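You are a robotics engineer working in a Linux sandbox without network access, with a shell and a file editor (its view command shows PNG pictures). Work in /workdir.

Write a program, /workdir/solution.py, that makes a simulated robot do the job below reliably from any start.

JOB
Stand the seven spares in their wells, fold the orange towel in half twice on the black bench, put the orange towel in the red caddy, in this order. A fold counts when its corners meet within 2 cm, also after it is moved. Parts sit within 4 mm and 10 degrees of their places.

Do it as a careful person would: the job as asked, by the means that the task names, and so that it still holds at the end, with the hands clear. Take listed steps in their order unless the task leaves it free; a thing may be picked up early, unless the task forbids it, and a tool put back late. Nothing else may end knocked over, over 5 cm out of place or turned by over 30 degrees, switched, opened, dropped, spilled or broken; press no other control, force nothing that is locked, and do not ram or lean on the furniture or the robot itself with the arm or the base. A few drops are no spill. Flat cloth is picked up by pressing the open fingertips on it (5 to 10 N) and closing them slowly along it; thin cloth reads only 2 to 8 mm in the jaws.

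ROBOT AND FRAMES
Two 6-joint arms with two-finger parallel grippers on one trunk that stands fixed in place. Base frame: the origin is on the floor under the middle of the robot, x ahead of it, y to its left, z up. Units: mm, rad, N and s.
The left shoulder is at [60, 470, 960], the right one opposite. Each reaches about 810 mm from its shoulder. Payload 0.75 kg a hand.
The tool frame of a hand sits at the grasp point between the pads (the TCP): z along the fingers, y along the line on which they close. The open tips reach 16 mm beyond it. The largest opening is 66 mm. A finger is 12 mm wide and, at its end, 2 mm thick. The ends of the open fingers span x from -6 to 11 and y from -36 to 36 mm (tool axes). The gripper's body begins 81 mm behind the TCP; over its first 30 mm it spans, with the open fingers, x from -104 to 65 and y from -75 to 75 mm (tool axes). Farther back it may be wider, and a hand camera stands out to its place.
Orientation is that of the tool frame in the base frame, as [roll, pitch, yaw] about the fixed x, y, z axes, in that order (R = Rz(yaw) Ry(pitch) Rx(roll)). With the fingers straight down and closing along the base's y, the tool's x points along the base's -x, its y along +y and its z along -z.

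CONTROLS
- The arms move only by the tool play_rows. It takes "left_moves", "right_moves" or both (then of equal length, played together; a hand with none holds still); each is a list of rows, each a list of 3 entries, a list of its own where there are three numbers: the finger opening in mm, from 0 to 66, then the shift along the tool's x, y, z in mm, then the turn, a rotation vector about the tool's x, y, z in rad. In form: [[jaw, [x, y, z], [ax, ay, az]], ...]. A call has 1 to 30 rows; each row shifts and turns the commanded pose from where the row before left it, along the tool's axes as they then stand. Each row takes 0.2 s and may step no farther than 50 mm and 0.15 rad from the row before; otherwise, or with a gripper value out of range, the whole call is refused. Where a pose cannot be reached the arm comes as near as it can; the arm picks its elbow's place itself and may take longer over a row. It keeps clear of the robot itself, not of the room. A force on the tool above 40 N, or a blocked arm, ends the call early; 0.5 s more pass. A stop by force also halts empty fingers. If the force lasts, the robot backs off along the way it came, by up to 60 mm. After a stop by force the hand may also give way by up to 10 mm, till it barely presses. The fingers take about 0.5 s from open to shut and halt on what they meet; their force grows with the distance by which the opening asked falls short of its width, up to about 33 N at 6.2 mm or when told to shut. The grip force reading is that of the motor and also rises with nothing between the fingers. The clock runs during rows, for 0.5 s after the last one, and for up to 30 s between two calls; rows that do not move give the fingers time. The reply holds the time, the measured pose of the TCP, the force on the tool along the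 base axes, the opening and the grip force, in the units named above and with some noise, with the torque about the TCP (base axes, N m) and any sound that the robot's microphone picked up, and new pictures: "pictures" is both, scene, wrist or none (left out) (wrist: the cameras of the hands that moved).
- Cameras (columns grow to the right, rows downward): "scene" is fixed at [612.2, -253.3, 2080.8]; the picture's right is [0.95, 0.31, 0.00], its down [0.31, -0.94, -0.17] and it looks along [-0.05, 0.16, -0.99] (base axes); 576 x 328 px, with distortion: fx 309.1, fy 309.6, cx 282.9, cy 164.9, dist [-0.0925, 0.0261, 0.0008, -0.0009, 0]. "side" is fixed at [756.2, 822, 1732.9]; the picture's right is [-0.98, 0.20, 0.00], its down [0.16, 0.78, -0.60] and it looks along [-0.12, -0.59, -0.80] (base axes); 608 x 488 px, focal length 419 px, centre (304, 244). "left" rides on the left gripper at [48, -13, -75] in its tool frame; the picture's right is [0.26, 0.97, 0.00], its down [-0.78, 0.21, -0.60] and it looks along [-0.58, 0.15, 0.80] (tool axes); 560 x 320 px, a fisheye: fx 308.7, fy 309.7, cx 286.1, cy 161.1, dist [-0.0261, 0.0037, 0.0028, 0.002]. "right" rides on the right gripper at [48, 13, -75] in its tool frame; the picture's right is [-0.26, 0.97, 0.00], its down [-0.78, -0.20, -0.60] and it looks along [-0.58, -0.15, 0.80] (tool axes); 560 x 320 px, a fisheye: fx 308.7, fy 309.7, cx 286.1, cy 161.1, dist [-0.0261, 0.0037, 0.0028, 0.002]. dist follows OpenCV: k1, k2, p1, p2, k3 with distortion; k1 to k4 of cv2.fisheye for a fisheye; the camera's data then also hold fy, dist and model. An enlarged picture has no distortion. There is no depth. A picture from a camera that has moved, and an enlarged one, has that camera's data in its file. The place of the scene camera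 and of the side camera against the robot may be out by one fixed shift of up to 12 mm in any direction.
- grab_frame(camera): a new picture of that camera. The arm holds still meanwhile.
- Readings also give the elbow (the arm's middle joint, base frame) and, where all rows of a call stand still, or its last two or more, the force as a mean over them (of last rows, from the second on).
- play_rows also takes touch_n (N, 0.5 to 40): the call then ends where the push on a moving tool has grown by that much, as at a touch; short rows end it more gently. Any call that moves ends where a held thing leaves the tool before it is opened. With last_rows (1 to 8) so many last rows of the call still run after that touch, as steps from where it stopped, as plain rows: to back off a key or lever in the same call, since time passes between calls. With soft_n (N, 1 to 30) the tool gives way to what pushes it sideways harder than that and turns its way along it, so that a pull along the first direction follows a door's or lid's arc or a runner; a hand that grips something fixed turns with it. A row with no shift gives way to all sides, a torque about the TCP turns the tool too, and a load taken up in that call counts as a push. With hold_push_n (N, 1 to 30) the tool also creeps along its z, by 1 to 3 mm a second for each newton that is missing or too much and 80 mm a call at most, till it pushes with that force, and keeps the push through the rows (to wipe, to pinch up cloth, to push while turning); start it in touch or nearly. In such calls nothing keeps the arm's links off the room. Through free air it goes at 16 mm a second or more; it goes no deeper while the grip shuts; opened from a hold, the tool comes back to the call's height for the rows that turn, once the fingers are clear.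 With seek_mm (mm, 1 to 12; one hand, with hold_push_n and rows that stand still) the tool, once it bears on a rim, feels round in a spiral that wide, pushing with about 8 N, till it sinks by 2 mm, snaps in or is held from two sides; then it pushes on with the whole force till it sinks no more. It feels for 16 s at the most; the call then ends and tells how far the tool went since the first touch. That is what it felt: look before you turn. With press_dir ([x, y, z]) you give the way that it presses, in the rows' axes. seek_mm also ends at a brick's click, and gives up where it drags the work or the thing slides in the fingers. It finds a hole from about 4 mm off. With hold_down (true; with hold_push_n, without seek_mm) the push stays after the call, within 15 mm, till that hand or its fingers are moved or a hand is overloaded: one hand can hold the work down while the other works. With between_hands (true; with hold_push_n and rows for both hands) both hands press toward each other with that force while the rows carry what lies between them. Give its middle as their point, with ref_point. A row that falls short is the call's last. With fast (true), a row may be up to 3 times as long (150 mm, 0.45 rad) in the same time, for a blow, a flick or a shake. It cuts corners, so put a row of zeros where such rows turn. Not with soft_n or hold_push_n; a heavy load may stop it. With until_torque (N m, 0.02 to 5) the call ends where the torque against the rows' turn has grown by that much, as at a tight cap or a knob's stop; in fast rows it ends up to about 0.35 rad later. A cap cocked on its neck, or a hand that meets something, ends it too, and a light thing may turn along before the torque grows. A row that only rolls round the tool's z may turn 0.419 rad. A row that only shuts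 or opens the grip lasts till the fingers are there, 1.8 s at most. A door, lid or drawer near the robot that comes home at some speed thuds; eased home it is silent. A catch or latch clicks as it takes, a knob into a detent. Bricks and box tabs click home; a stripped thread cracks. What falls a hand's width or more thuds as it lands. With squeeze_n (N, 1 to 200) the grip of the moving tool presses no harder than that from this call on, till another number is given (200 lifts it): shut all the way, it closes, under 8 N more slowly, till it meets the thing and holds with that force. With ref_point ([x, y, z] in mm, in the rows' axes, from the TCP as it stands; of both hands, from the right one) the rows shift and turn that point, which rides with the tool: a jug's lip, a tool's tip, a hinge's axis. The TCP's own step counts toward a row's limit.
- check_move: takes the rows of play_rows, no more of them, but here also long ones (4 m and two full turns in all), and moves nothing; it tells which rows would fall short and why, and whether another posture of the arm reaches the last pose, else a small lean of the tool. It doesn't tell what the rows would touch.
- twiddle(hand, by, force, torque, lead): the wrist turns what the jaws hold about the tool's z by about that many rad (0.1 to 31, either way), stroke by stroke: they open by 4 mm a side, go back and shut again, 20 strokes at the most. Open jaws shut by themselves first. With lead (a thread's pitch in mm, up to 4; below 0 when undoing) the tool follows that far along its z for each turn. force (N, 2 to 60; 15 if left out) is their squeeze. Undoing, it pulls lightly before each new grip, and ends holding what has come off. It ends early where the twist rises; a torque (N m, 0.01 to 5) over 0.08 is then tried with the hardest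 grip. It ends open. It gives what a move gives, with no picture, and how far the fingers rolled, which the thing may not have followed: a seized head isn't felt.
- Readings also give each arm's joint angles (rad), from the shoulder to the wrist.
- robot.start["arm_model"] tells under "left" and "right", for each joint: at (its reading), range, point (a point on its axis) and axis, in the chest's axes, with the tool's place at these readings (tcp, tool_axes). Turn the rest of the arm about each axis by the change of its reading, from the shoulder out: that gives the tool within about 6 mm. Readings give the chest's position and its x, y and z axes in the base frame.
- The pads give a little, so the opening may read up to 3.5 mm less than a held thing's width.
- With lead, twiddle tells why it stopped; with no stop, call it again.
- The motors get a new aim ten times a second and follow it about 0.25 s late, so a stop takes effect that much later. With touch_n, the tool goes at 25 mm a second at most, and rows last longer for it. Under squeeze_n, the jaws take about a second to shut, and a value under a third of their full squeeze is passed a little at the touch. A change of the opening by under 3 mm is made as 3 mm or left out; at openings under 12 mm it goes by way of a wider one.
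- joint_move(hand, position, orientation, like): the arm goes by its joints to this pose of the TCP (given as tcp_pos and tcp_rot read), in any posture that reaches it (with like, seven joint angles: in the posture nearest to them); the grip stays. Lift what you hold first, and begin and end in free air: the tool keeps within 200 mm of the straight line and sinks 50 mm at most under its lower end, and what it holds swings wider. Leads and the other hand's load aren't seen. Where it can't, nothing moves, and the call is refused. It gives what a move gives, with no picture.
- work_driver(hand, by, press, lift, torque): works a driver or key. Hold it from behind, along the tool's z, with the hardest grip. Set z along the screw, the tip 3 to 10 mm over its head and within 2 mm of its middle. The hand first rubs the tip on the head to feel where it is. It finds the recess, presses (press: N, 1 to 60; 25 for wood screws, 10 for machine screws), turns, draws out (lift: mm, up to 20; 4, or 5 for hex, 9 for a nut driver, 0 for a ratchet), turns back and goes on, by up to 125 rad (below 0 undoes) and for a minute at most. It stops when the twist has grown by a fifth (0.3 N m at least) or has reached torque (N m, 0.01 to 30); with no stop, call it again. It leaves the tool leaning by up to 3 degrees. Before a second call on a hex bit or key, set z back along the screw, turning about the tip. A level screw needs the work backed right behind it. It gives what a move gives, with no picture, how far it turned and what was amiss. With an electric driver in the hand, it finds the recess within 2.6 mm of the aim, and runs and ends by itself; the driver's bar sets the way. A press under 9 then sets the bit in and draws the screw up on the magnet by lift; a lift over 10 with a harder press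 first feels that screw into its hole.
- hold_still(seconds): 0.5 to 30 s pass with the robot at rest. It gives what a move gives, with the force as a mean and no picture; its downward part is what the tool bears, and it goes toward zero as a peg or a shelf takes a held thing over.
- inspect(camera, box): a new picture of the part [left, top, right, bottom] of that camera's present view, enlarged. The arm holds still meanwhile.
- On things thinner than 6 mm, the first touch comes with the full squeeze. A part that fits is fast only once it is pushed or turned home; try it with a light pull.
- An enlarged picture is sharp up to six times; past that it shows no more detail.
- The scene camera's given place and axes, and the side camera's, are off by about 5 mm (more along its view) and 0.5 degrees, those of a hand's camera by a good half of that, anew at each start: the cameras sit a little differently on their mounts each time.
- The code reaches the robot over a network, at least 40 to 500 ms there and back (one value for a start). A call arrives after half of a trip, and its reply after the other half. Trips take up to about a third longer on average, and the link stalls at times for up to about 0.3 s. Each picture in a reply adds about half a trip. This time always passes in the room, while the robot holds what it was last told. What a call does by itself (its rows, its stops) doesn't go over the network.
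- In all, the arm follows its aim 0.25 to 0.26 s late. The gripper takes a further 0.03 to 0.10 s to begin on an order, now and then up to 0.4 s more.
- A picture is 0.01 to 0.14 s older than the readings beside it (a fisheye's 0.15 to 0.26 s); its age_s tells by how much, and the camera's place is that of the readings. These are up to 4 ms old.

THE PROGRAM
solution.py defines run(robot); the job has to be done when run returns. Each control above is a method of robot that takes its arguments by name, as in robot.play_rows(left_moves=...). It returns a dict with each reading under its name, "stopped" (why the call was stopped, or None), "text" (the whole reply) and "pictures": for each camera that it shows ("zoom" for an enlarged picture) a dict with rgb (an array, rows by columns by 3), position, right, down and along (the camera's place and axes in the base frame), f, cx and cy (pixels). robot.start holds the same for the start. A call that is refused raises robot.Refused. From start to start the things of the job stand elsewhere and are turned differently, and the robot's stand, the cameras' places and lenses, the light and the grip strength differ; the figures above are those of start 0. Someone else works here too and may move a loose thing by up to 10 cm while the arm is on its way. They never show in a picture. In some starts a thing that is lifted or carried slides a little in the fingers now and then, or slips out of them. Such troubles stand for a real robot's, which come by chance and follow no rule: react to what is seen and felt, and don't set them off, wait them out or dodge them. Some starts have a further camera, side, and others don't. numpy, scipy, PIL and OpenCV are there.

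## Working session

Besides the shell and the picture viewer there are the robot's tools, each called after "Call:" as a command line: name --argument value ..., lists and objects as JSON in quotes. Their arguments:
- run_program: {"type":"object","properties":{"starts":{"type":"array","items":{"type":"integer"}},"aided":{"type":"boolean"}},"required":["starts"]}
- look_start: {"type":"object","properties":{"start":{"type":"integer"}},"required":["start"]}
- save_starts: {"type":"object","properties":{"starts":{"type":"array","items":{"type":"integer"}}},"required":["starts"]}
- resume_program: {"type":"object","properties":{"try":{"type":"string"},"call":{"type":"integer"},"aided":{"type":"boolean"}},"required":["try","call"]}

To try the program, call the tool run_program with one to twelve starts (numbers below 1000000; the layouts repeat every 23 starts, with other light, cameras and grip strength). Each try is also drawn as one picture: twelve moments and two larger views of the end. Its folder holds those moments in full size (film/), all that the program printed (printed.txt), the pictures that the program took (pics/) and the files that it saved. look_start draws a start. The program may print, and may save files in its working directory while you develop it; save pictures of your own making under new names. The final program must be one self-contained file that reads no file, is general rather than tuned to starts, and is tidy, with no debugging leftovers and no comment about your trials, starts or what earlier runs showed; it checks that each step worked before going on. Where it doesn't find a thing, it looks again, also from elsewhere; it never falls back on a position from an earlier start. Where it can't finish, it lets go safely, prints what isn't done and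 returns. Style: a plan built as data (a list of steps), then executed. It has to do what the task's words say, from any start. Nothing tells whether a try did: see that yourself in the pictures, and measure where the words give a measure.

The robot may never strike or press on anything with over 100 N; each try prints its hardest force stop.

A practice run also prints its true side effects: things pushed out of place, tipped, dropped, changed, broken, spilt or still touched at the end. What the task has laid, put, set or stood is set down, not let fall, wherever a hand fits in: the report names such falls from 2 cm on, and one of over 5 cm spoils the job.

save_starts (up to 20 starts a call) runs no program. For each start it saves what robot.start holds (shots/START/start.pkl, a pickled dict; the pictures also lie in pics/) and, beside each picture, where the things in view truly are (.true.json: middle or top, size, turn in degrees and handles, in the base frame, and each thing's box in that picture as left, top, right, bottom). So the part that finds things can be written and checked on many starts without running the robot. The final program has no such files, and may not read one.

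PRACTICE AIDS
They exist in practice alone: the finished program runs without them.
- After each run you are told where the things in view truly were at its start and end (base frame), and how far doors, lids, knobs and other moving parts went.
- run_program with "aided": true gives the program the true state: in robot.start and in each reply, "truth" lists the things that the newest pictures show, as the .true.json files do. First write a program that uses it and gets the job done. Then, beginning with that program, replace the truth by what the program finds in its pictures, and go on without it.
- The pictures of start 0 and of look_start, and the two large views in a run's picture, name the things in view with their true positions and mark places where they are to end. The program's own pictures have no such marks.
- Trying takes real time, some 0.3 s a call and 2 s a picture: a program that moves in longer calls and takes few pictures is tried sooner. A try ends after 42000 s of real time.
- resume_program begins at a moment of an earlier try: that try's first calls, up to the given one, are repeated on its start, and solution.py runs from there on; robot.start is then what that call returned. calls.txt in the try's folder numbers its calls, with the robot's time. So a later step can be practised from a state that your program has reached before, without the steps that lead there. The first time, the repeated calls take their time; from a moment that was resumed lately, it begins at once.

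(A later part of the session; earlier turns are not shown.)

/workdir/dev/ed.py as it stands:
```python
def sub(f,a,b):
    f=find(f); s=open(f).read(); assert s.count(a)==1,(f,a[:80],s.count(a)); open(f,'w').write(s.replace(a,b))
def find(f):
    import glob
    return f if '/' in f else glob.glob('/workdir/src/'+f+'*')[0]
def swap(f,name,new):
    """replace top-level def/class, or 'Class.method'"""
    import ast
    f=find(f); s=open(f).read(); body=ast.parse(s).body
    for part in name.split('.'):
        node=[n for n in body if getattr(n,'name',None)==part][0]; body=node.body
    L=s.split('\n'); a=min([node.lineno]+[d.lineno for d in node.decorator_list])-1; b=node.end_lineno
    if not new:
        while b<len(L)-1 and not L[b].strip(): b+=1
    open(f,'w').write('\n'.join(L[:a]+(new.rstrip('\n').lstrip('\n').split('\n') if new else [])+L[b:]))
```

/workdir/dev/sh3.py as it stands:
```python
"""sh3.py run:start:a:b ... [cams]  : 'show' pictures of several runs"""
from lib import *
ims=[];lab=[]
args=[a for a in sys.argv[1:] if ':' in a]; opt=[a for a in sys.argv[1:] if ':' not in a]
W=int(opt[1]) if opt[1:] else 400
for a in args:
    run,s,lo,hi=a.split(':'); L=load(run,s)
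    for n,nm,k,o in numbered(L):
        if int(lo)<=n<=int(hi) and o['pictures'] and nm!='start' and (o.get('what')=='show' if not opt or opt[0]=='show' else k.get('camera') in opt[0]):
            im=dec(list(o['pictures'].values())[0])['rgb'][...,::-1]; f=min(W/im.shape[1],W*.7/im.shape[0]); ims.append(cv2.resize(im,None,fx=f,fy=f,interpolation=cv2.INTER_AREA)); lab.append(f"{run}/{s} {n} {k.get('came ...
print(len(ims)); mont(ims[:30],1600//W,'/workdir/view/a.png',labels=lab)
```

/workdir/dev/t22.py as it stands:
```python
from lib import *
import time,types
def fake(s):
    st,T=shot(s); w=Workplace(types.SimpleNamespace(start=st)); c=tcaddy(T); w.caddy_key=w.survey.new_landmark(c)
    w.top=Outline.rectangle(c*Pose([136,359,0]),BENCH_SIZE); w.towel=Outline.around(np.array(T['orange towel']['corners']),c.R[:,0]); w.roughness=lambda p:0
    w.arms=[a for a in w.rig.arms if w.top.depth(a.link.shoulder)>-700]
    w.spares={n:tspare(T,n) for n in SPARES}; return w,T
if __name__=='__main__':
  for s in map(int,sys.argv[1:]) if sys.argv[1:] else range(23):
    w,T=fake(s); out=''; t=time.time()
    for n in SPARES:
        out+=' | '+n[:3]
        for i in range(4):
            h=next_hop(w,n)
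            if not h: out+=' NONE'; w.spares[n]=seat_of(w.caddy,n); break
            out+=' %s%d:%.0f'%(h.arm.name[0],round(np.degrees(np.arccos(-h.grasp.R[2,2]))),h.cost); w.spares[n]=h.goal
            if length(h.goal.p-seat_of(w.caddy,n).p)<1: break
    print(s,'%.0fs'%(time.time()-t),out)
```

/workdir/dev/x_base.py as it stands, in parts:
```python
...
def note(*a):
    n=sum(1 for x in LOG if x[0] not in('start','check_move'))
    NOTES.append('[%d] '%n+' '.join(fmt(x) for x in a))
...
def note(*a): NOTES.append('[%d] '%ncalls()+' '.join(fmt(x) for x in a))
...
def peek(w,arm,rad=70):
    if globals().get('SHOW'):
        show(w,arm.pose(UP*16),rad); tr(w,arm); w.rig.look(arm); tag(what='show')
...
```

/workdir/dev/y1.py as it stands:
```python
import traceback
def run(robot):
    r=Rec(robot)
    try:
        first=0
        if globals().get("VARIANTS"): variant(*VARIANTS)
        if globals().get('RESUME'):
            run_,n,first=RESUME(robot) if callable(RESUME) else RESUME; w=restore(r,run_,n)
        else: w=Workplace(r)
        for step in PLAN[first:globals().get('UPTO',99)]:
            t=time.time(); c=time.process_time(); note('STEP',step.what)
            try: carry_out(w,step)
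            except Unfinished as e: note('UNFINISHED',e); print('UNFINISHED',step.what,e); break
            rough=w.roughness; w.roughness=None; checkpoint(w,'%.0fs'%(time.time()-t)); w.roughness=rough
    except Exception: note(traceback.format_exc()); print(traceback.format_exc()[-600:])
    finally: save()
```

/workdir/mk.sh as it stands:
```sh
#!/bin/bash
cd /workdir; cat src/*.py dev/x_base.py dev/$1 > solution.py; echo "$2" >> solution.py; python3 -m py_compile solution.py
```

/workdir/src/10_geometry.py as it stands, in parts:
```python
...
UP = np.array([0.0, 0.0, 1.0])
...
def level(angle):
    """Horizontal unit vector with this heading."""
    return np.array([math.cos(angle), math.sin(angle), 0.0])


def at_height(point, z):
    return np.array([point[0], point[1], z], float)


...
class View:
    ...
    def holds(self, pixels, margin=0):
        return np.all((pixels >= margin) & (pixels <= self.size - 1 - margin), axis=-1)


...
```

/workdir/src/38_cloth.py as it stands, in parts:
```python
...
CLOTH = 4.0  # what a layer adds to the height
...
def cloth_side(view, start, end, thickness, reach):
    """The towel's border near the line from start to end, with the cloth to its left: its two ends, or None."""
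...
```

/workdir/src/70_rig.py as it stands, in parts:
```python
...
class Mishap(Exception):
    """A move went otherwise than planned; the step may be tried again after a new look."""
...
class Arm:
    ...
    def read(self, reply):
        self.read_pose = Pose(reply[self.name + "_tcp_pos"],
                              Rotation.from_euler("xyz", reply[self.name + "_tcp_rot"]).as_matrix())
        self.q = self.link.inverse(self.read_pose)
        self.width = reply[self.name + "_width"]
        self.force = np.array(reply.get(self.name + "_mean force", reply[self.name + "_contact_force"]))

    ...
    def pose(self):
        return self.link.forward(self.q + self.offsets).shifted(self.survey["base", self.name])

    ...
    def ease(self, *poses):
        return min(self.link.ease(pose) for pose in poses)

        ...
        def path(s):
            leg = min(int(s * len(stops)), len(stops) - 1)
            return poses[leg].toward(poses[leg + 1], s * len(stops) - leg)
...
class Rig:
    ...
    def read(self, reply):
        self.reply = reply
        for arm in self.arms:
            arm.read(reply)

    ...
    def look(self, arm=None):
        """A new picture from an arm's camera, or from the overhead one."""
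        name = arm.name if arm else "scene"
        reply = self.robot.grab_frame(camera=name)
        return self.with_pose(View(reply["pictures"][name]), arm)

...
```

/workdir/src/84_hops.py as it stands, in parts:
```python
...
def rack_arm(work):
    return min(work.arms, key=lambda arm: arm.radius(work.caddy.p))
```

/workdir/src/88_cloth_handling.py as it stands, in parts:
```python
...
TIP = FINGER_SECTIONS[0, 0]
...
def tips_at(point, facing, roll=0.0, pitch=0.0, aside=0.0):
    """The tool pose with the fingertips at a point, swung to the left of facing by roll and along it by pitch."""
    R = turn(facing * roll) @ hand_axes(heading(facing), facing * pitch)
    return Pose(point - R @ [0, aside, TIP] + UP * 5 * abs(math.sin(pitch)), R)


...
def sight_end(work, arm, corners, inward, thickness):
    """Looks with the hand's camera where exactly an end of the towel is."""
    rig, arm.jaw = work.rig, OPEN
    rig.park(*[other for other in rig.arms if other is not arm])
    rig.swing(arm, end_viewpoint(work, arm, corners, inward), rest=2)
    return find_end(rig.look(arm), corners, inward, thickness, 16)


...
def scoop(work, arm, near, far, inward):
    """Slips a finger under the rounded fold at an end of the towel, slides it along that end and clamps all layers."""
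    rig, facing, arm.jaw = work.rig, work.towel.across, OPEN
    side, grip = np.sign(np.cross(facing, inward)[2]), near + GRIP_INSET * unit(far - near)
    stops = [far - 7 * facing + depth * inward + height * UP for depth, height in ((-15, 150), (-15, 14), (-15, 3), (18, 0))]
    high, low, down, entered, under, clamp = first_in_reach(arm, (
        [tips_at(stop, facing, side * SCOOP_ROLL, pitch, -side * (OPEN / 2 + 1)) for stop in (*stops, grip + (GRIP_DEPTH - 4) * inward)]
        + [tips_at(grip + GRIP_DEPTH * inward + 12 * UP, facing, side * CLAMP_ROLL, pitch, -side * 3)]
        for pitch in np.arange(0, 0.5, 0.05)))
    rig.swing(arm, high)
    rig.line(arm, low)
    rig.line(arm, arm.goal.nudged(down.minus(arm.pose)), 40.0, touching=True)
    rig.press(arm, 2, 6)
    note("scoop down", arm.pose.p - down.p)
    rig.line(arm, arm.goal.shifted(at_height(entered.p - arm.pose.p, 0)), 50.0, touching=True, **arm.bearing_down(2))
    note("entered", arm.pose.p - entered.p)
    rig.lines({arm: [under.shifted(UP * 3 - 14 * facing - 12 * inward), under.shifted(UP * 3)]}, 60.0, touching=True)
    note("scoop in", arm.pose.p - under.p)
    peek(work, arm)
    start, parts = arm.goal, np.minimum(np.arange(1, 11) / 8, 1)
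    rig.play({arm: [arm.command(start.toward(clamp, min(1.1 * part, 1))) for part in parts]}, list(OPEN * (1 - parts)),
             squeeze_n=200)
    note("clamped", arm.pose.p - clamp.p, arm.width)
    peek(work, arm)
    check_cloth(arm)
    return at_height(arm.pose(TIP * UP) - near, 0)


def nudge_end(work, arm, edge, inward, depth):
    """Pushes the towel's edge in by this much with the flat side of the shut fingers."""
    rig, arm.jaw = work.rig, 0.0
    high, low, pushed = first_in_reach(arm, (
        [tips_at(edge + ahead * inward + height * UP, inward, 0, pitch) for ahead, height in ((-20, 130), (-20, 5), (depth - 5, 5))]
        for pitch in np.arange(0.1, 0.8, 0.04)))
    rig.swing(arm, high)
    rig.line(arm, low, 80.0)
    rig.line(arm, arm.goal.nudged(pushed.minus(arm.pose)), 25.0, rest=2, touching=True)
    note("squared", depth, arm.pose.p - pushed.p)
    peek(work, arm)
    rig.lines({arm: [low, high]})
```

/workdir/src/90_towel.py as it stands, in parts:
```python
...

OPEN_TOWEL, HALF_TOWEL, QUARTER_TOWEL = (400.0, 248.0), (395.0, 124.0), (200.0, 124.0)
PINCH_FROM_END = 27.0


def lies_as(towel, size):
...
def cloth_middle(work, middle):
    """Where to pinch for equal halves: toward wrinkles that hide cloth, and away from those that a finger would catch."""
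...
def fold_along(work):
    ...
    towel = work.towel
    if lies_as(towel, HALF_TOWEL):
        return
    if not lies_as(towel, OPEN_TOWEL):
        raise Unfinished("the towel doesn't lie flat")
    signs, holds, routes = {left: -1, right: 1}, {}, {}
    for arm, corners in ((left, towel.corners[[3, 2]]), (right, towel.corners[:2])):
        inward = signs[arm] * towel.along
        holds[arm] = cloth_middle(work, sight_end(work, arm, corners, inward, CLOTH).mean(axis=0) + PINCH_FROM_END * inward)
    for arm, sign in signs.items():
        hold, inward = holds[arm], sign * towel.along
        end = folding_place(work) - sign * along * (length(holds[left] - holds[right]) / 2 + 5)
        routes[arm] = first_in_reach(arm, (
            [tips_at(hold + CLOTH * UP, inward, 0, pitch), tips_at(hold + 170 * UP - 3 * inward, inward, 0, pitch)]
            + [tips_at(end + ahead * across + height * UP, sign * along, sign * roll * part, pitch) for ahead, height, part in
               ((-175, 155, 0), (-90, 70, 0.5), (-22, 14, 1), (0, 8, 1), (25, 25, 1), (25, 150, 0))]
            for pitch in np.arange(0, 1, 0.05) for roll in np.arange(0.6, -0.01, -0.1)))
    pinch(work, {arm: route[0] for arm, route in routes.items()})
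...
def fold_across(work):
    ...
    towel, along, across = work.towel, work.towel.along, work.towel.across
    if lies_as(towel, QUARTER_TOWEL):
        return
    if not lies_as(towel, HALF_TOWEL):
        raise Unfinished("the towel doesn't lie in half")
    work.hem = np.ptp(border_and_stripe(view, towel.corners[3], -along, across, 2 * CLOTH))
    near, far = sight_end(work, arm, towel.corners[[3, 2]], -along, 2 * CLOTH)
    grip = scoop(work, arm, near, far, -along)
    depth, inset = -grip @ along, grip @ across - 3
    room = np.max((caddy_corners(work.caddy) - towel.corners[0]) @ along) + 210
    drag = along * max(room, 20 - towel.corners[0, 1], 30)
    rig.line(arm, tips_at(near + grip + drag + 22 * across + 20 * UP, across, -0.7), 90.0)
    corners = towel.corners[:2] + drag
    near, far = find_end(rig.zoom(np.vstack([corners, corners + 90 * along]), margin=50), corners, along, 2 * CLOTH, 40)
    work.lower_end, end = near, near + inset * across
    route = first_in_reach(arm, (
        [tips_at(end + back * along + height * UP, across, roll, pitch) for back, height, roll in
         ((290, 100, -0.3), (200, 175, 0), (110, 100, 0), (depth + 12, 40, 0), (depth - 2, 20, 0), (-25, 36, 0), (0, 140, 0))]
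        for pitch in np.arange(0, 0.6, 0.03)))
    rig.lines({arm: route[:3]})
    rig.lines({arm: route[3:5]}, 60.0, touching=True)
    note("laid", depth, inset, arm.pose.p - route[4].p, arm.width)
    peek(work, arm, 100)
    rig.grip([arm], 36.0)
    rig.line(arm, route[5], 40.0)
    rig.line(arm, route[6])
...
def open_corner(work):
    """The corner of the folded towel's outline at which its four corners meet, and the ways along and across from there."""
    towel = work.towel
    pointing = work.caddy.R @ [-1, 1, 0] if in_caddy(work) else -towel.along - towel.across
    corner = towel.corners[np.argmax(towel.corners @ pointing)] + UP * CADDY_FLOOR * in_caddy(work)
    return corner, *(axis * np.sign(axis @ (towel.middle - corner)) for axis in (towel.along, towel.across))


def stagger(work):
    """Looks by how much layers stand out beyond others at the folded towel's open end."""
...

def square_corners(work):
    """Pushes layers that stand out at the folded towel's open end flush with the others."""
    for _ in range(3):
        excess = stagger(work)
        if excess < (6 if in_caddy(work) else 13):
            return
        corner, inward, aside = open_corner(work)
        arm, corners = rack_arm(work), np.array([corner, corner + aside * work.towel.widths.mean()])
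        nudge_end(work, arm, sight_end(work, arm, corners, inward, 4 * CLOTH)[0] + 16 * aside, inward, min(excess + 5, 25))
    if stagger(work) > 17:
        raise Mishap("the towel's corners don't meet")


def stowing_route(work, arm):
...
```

```bash
cd /workdir/dev; python3 - <<'E'
from ed import *
sub('88','for pitch in np.arange(0, 0.5, 0.05)))','for pitch in sorted(np.arange(-0.48, 0.5, 0.04), key=abs)))')
sub('88','''    """Slips a finger under the rounded fold at an end of the towel, slides it along that end and clamps all layers."""''','''    """Slips a finger under the rounded fold at an end of the towel, slides it along that end and clamps all layers.

    Returns the way from the near corner to the fingertips.
    """''')
sub('88','''    peek(work, arm)
    start, parts =''','''    border = cloth_side(rig.look(arm), *(near + 34 * inward, near + 6 * inward)[::int(side)], 2 * CLOTH, 14)
    dragged = min((border[1] - near) @ facing, 3) if border else 0
    note("dragged", dragged)
    start, parts =''')
sub('88','return at_height(arm.pose(TIP * UP) - near, 0)','return at_height(arm.pose(TIP * UP) - near - dragged * facing, 0)')
sub('90','depth, inset = -grip @ along, grip @ across - 3','depth, inset = -grip @ along, grip @ across + 2')
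sub('90','(depth - 2, 20, 0)','(depth - 4, 20, 0)')
sub('90','''OPEN_TOWEL, HALF_TOWEL, QUARTER_TOWEL = (400.0, 248.0), (395.0, 124.0), (200.0, 124.0)''','''OPEN_TOWEL, HALF_TOWEL, QUARTER_TOWEL = (400.0, 248.0), (395.0, 124.0), (200.0, 132.0)''')
sub('90','''        holds[arm] = cloth_middle(work, sight_end(work, arm, corners, inward, CLOTH).mean(axis=0) + PINCH_FROM_END * inward)
''','''        middle = sight_end(work, arm, corners, inward, CLOTH).mean(axis=0) + PINCH_FROM_END * inward
        holds[arm] = cloth_middle(work, middle) + FOLD_SKEW[arm.name] * towel.across
''')
sub('90','PINCH_FROM_END = 27.0\n','''PINCH_FROM_END = 27.0
FOLD_SKEW = {"left": 0.5, "right": -3.0}  # draws in the layer that takes the shorter way round the second fold
''')
swap('90','square_corners','''
def square_corners(work):
    """Pushes layers that stand out at the folded towel's open end flush with the others."""
    excess = stagger(work)
    for enough in (9, 13):
        if excess > enough:
            corner, inward, aside = open_corner(work)
            arm, corners = rack_arm(work), np.array([corner, corner + aside * work.towel.widths.mean()])
            nudge_end(work, arm, sight_end(work, arm, corners, inward, 4 * CLOTH)[0] + 16 * aside, inward, min(excess, 13))
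            excess = stagger(work)
    if excess > 18:
        raise Mishap("the towel's corners don't meet")
''')
sub('88','(depth - 5, 5))]','(depth, 5))]')
E
cat >> x_base.py <<'E'
def by_clock(table):
    """pick the run dir whose checkpoint matches the resumed state"""
    def f(robot):
        import glob
        for d in sorted(glob.glob('/workdir/runs/%s_*'%table[0])):
            for l in open(d+'/notes.txt').read().split('STEP ')[table[1]:table[1]+1]:
                m=re.search(r'CHECKPOINT (\d+)',l)
                if m and d.endswith('start%d'%table[2][int(open('/workdir/dev/counter').read())%len(table[2])]):
                    i=int(open('/workdir/dev/counter').read()); open('/workdir/dev/counter','w').write(str(i+1))
                    note('RESUMED',d,m[1]); return os.path.basename(d),int(m[1]),table[1]
    return f
E
cd ..; for s in 121 122 125 127 129 131 133 5 50; do echo $s $(grep -B1 "STEP fold the towel in half along" runs/060_start$s/notes.txt | head -1); done; echo 0 > dev/counter; ./mk.sh y1.py "SHOW=2; TRIES=3; RESUME=by_clock(('060',11,[127,50,133,129]))"
```

```text
121 [551] CHECKPOINT 551 20s
122 [645] CHECKPOINT 645 127s
125 [519] CHECKPOINT 519 23s
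127 [518] CHECKPOINT 518 19s
129 [542] CHECKPOINT 542 22s
131 [488] CHECKPOINT 488 20s
133 [495] CHECKPOINT 495 17s
5 [750] CHECKPOINT 750 336s
50 [519] CHECKPOINT 519 20s
```

Call:
resume_program --try "060_start127" --call 518 --aided true

```text
start 127: the program ran to its end; ended at 1003 s after 110 calls; force stops 0; side effects: none; picture: runs/061_start127/film.png
truly, at the start (base frame, mm): grease pot middle [695.0, 418.0, 761.0], turned -14.0 degrees; small descaler bottle middle [304.0, 258.0, 779.0], turned -155.0 degrees; yellow thermostat carton middle [543.0, 450.0, 772.0], turned -68.0 degrees; drain valve middle [341.0, 362.0, 765.0], turned 165.0 degrees; anode rod middle [501.0, 248.0, 785.0], turned -63.0 degrees; sealant stick middle [453.0, 283.0, 773.0], turned -33.0 degrees; blue lamp carton middle [443.0, 368.0, 764.0], turned -78.0 degrees; orange towel middle [395.0, -3.0, 741.0], its own corners [[258.0, -196.0, 740.0], [511.0, -207.0, 742.0], [526.0, 191.0, 740.0], [282.0, 201.0, 740.0]], 97% lying open; black bench top [569.0, -67.0, 737.0], turned -96.0 degrees; red caddy top [391.0, -446.0, 741.0], turned -96.0 degrees; red caddy middle [395.0, -410.0, 752.0], turned -96.0 degrees
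truly, at the end (base frame, mm): grease pot middle [546.0, -314.0, 765.0], turned -110.0 degrees; small descaler bottle middle [493.0, -309.0, 783.0], turned 153.0 degrees; yellow thermostat carton middle [445.0, -305.0, 776.0], turned 84.0 degrees; drain valve middle [399.0, -300.0, 769.0], turned 84.0 degrees; anode rod middle [353.0, -295.0, 789.0], turned -129.0 degrees; sealant stick middle [312.0, -289.0, 777.0], turned -100.0 degrees; blue lamp carton middle [267.0, -285.0, 768.0], turned 174.0 degrees; orange towel middle [390.0, -445.0, 752.0], its own corners [[295.0, -389.0, 749.0], [294.0, -390.0, 744.0], [301.0, -387.0, 762.0], [288.0, -395.0, 759.0]], 27% lying open; black bench top [569.0, -67.0, 737.0], turned -96.0 degrees; red caddy top [391.0, -446.0, 741.0], turned -96.0 degrees; red caddy middle [395.0, -410.0, 752.0], turned -96.0 degrees
```

```bash
cd /workdir; cat > g.sh <<'E'
#!/bin/bash
# towel notes of the last N runs
for d in $(ls -d /workdir/runs/* | tail -${1:-1}); do echo "== ${d##*/}"; sed -n '/STEP fold the towel in half along/,$p' $d/notes.txt | grep -E "${2:-TRUE|stagger|dragged|MISHAP|UNFIN|reach|Error}" | cut -d' ' -f2- | uniq | cut -c1-120; done
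E
chmod +x g.sh; ./g.sh
```

```text
== 061_start127
TRUE ((258 -196 2) (511 -207 4) (526 191 2) (282 201 2)) 0.97 gaps (253 244 398 398 471 468)
TRUE ((322 -179 7) (326 -176 2) (362 219 2) (359 218 7)) 0.52 gaps (5 3 397 399 400 395)
dragged 3
TRUE ((323 26 7) (328 24 2) (321 28 22) (324 12 20)) 0.26 gaps (5 16 8 14 3 13)
stagger 12.00 9.69
TRUE ((323 29 7) (329 24 2) (320 30 25) (325 19 25)) 0.26 gaps (8 12 11 10 3 6)
stagger 9.50 6.02
TRUE ((323 29 7) (329 24 2) (320 30 25) (325 19 25)) 0.26 gaps (8 12 11 10 3 6)
dragged 3
TRUE ((295 -390 11) (294 -390 6) (299 -388 23) (283 -395 21)) 0.27 gaps (1 17 5 13 4 12)
stagger 15.50 0.00
reach right 0 0.02
TRUE ((295 -389 11) (294 -390 6) (301 -387 24) (288 -395 21)) 0.27 gaps (1 15 8 9 6 8)
stagger 11.00 0.00
```

```bash
cd /workdir; ./g.sh 1 "true in|clamped|laid" | head -9; cd dev; python3 sh3.py 61:127:25:70 show 400
```

```text
== 061_start127
clamped [-2.5  2.6 -3.4] 4.70
true in tool ((35 -258 286) (32 -252 287) (39 2 -5) (38 -5 -10)) 4.70
laid 29.38 34.23 [4.5 3.4 0.8] 5.10
true in tool ((38 -27 29) (33 -29 35) (37 -2 -6) (37 -9 -11)) 5.10
true in tool ((-5 14 13) (1 8 19) (-19 20 -11) (-13 12 -7)) 0.00
clamped [-0.4 -1.5 -2.6] 9.00
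true in tool ((33 -4 -10) (26 -7 -6) (35 8 -16) (29 0 -26)) 9.00
true in tool ((27 -5 -8) (23 -8 -5) (28 6 -15) (21 -3 -25)) 8.60
12
```

View /workdir/view/a.png

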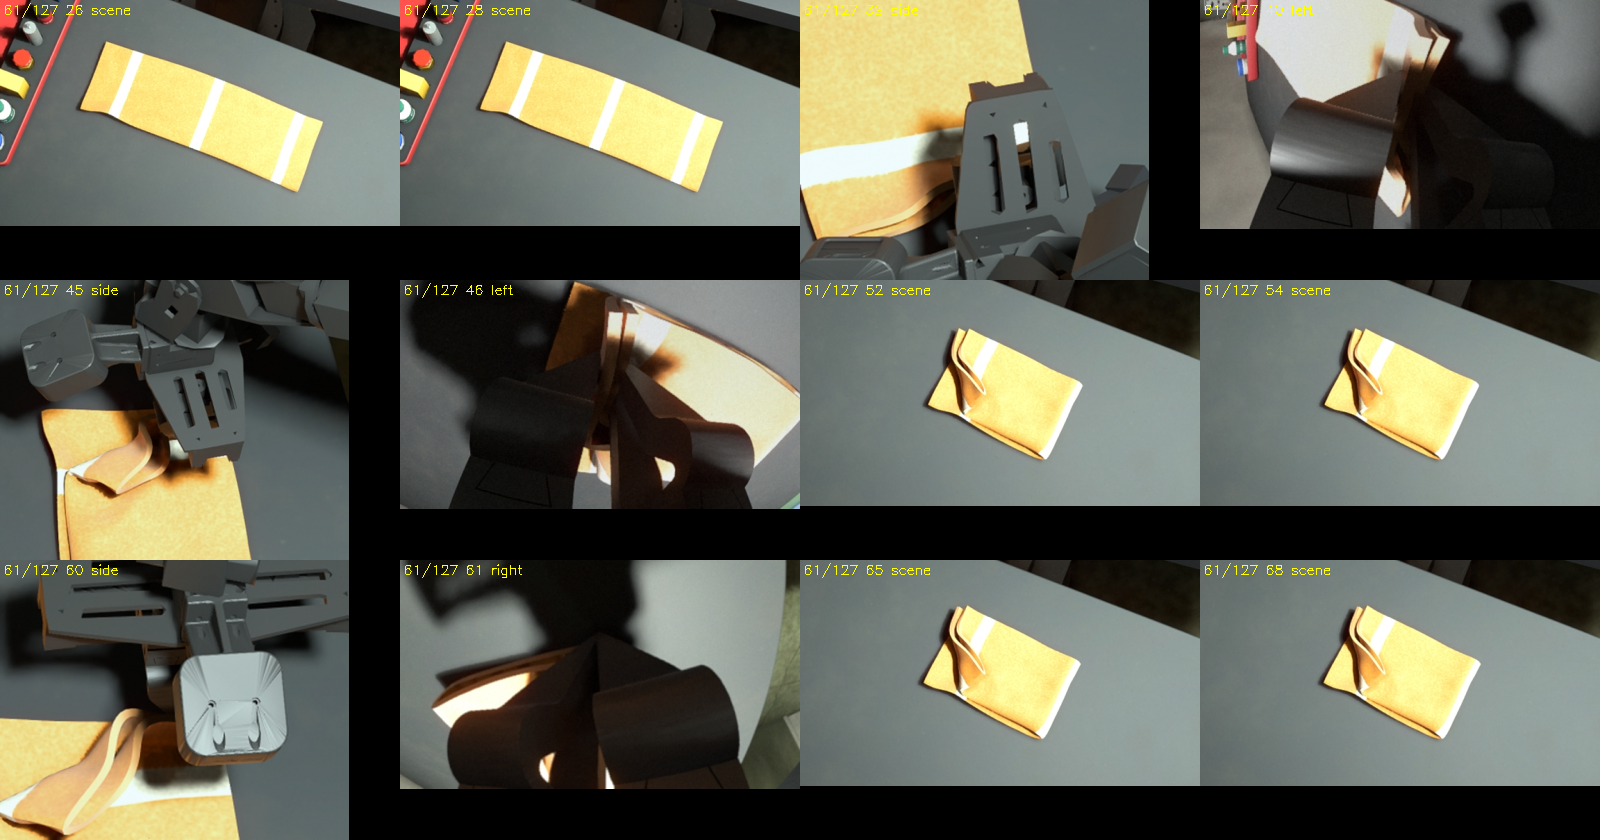

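```bash
cd /workdir/dev; cat > t60.py <<'E'
from t22 import *
w,T=fake(0); arm=w.rig.arms[0]
for near,yaw in (((315,25),-.15),((315,25),0),((315,25),.1),((360,25),-.15),((360,25),.1)):
    across=level(yaw); along=level(yaw+np.pi/2); end=np.array([*near,w.bench])+38*across; depth=30
    print(near,yaw)
    for pitch in (0,.15,.3):
        r=[tips_at(end + back * along + height * UP, across, roll, pitch) for back, height, roll in
         ((290, 100, -0.3), (200, 175, 0), (110, 110, .6), (depth + 18, 40, .8), (depth - 4, 20, .2), (-25, 36, 0), (0, 140, 0))]
        print('  ',pitch,np.array([arm.ease(p) for p in r]))
E
python3 t60.py; python3 sh3.py 61:127:92:120 scene 400
```

```text
(315, 25) -0.15
   0 [ 0.67  0.86  0.27 -0.25  0.17  0.18  0.38]
   0.15 [ 0.47  0.83  0.35 -0.23  0.24  0.25  0.47]
   0.3 [ 0.26  0.67  0.42 -0.06  0.29  0.31  0.53]
(315, 25) 0
   0 [ 0.56  0.91  0.29 -0.28  0.18  0.19  0.4 ]
   0.15 [ 0.36  0.83  0.35 -0.25  0.24  0.25  0.47]
   0.3 [ 0.15  0.7   0.41 -0.13  0.28  0.29  0.52]
(315, 25) 0.1
   0 [ 0.49  0.93  0.3  -0.29  0.19  0.2   0.42]
   0.15 [ 0.3   0.83  0.35 -0.25  0.24  0.25  0.47]
   0.3 [ 0.1   0.74  0.4  -0.18  0.27  0.28  0.51]
(360, 25) -0.15
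   0 [ 0.74  0.74  0.16 -0.46  0.06  0.06  0.19]
   0.15 [ 0.54  0.83  0.26 -0.25  0.16  0.16  0.37]
   0.3 [ 0.33  0.7   0.35 -0.2   0.23  0.23  0.45]
(360, 25) 0.1
   0 [ 0.54  0.89  0.19 -0.52  0.08  0.08  0.26]
   0.15 [ 0.34  0.85  0.26 -0.37  0.15  0.15  0.37]
   0.3 [ 0.14  0.73  0.32 -0.25  0.2   0.2   0.43]
6
```

View /workdir/view/a.png

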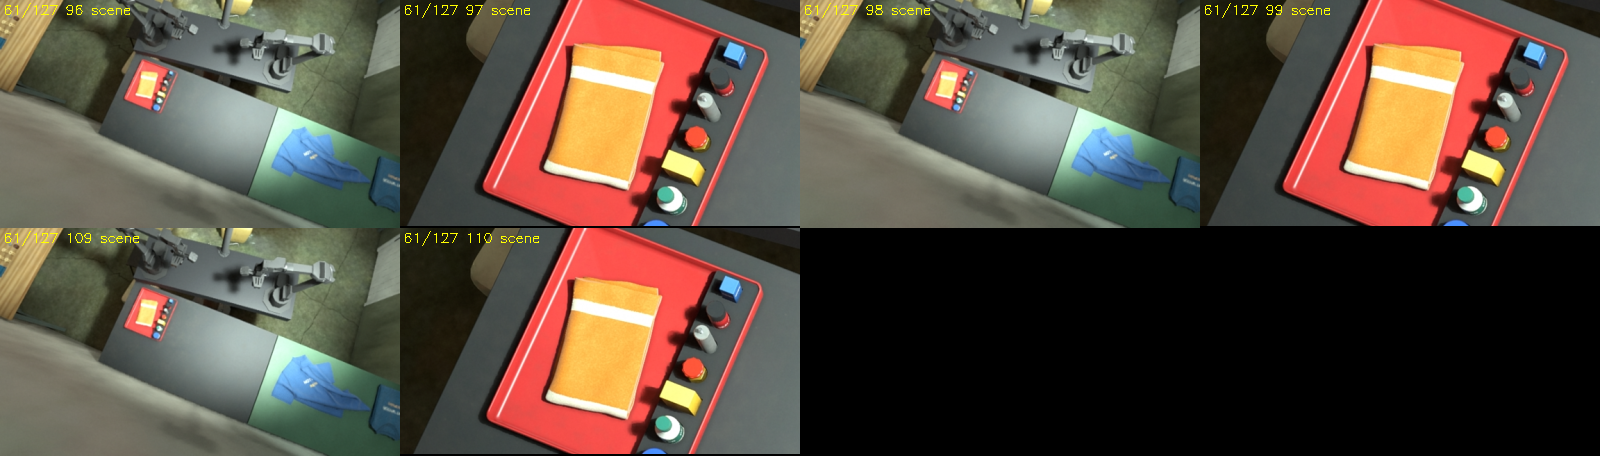

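```bash
cd /workdir/dev; python3 - <<'E'
from ed import *
sub('90','''((290, 100, -0.3), (200, 175, 0), (110, 100, 0), (depth + 12, 40, 0), (depth - 4, 20, 0), (-25, 36, 0), (0, 140, 0))]
        for pitch in np.arange(0, 0.6, 0.03)))''','''((290, 100, -0.3), (200, 175, 0.3), (110, 105, 0.3 + lean), (depth + 16, 42, lean), (depth - 4, 20, 0), (-25, 36, 0), (0, 140, 0))]
        for pitch in np.arange(0, 0.6, 0.04) for lean in (0.6, 0.5, 0.4, 0.3, 0.2)))''')
E
cd ..; echo 0 > dev/counter; ./mk.sh y1.py "SHOW=2; TRIES=3; RESUME=by_clock(('060',11,[127,50,133,129]))"
```

```text
(no output)
```

Call:
resume_program --try "060_start127" --call 518 --aided true

```text
start 127: the program ran to its end; ended at 1013 s after 113 calls; force stops 0; side effects: none; picture: runs/062_start127/film.png
truly, at the start (base frame, mm): grease pot middle [695.0, 418.0, 761.0], turned -14.0 degrees; small descaler bottle middle [304.0, 258.0, 779.0], turned -155.0 degrees; yellow thermostat carton middle [543.0, 450.0, 772.0], turned -68.0 degrees; drain valve middle [341.0, 362.0, 765.0], turned 165.0 degrees; anode rod middle [501.0, 248.0, 785.0], turned -63.0 degrees; sealant stick middle [453.0, 283.0, 773.0], turned -33.0 degrees; blue lamp carton middle [443.0, 368.0, 764.0], turned -78.0 degrees; orange towel middle [395.0, -3.0, 741.0], its own corners [[258.0, -196.0, 740.0], [511.0, -207.0, 742.0], [526.0, 191.0, 740.0], [282.0, 201.0, 740.0]], 97% lying open; black bench top [569.0, -67.0, 737.0], turned -96.0 degrees; red caddy top [391.0, -446.0, 741.0], turned -96.0 degrees; red caddy middle [395.0, -410.0, 752.0], turned -96.0 degrees
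truly, at the end (base frame, mm): grease pot middle [546.0, -314.0, 765.0], turned -110.0 degrees; small descaler bottle middle [493.0, -309.0, 783.0], turned 153.0 degrees; yellow thermostat carton middle [445.0, -305.0, 776.0], turned 84.0 degrees; drain valve middle [399.0, -300.0, 769.0], turned 84.0 degrees; anode rod middle [353.0, -295.0, 789.0], turned -129.0 degrees; sealant stick middle [312.0, -289.0, 777.0], turned -100.0 degrees; blue lamp carton middle [267.0, -285.0, 768.0], turned 174.0 degrees; orange towel middle [392.0, -436.0, 754.0], its own corners [[305.0, -386.0, 749.0], [302.0, -388.0, 744.0], [297.0, -388.0, 764.0], [285.0, -388.0, 749.0]], 26% lying open; black bench top [569.0, -67.0, 737.0], turned -96.0 degrees; red caddy top [391.0, -446.0, 741.0], turned -96.0 degrees; red caddy middle [395.0, -410.0, 752.0], turned -96.0 degrees
While trying to put the towel in the caddy: the towel doesn't lie folded in the caddy
UNFINISHED put the towel in the caddy the towel isn't folded
```

```bash
cd /workdir; ./g.sh 1; cd dev; python3 sh3.py 62:127:44:53 62:127:96:97 show 400
```

```text
== 062_start127
TRUE ((258 -196 2) (511 -207 4) (526 191 2) (282 201 2)) 0.97 gaps (253 244 398 398 471 468)
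TRUE ((322 -180 7) (323 -177 2) (366 217 2) (357 218 7)) 0.52 gaps (3 9 396 400 399 396)
dragged 2.87
TRUE ((323 25 7) (325 25 1) (321 22 19) (320 5 12)) 0.26 gaps (2 17 5 20 4 21)
stagger 15.50 21.35
TRUE ((323 25 7) (325 24 2) (320 23 19) (319 9 7)) 0.26 gaps (2 14 5 16 4 16)
stagger 13.00 18.21
TRUE ((322 26 7) (325 25 2) (320 23 19) (319 9 7)) 0.27 gaps (3 14 5 17 4 17)
stagger 12.50 17.78
TRUE ((322 26 7) (325 25 2) (320 23 19) (319 9 7)) 0.27 gaps (3 14 5 17 4 17)
dragged 3
TRUE ((305 -386 11) (302 -388 6) (297 -388 26) (285 -388 11)) 0.26 gaps (4 12 5 20 8 17)
MISHAP put the towel in the caddy the towel doesn't lie folded in the caddy
TRUE ((305 -386 11) (302 -388 6) (297 -388 26) (285 -388 11)) 0.26 gaps (4 12 5 20 8 17)
UNFINISHED the towel isn't folded
4
```

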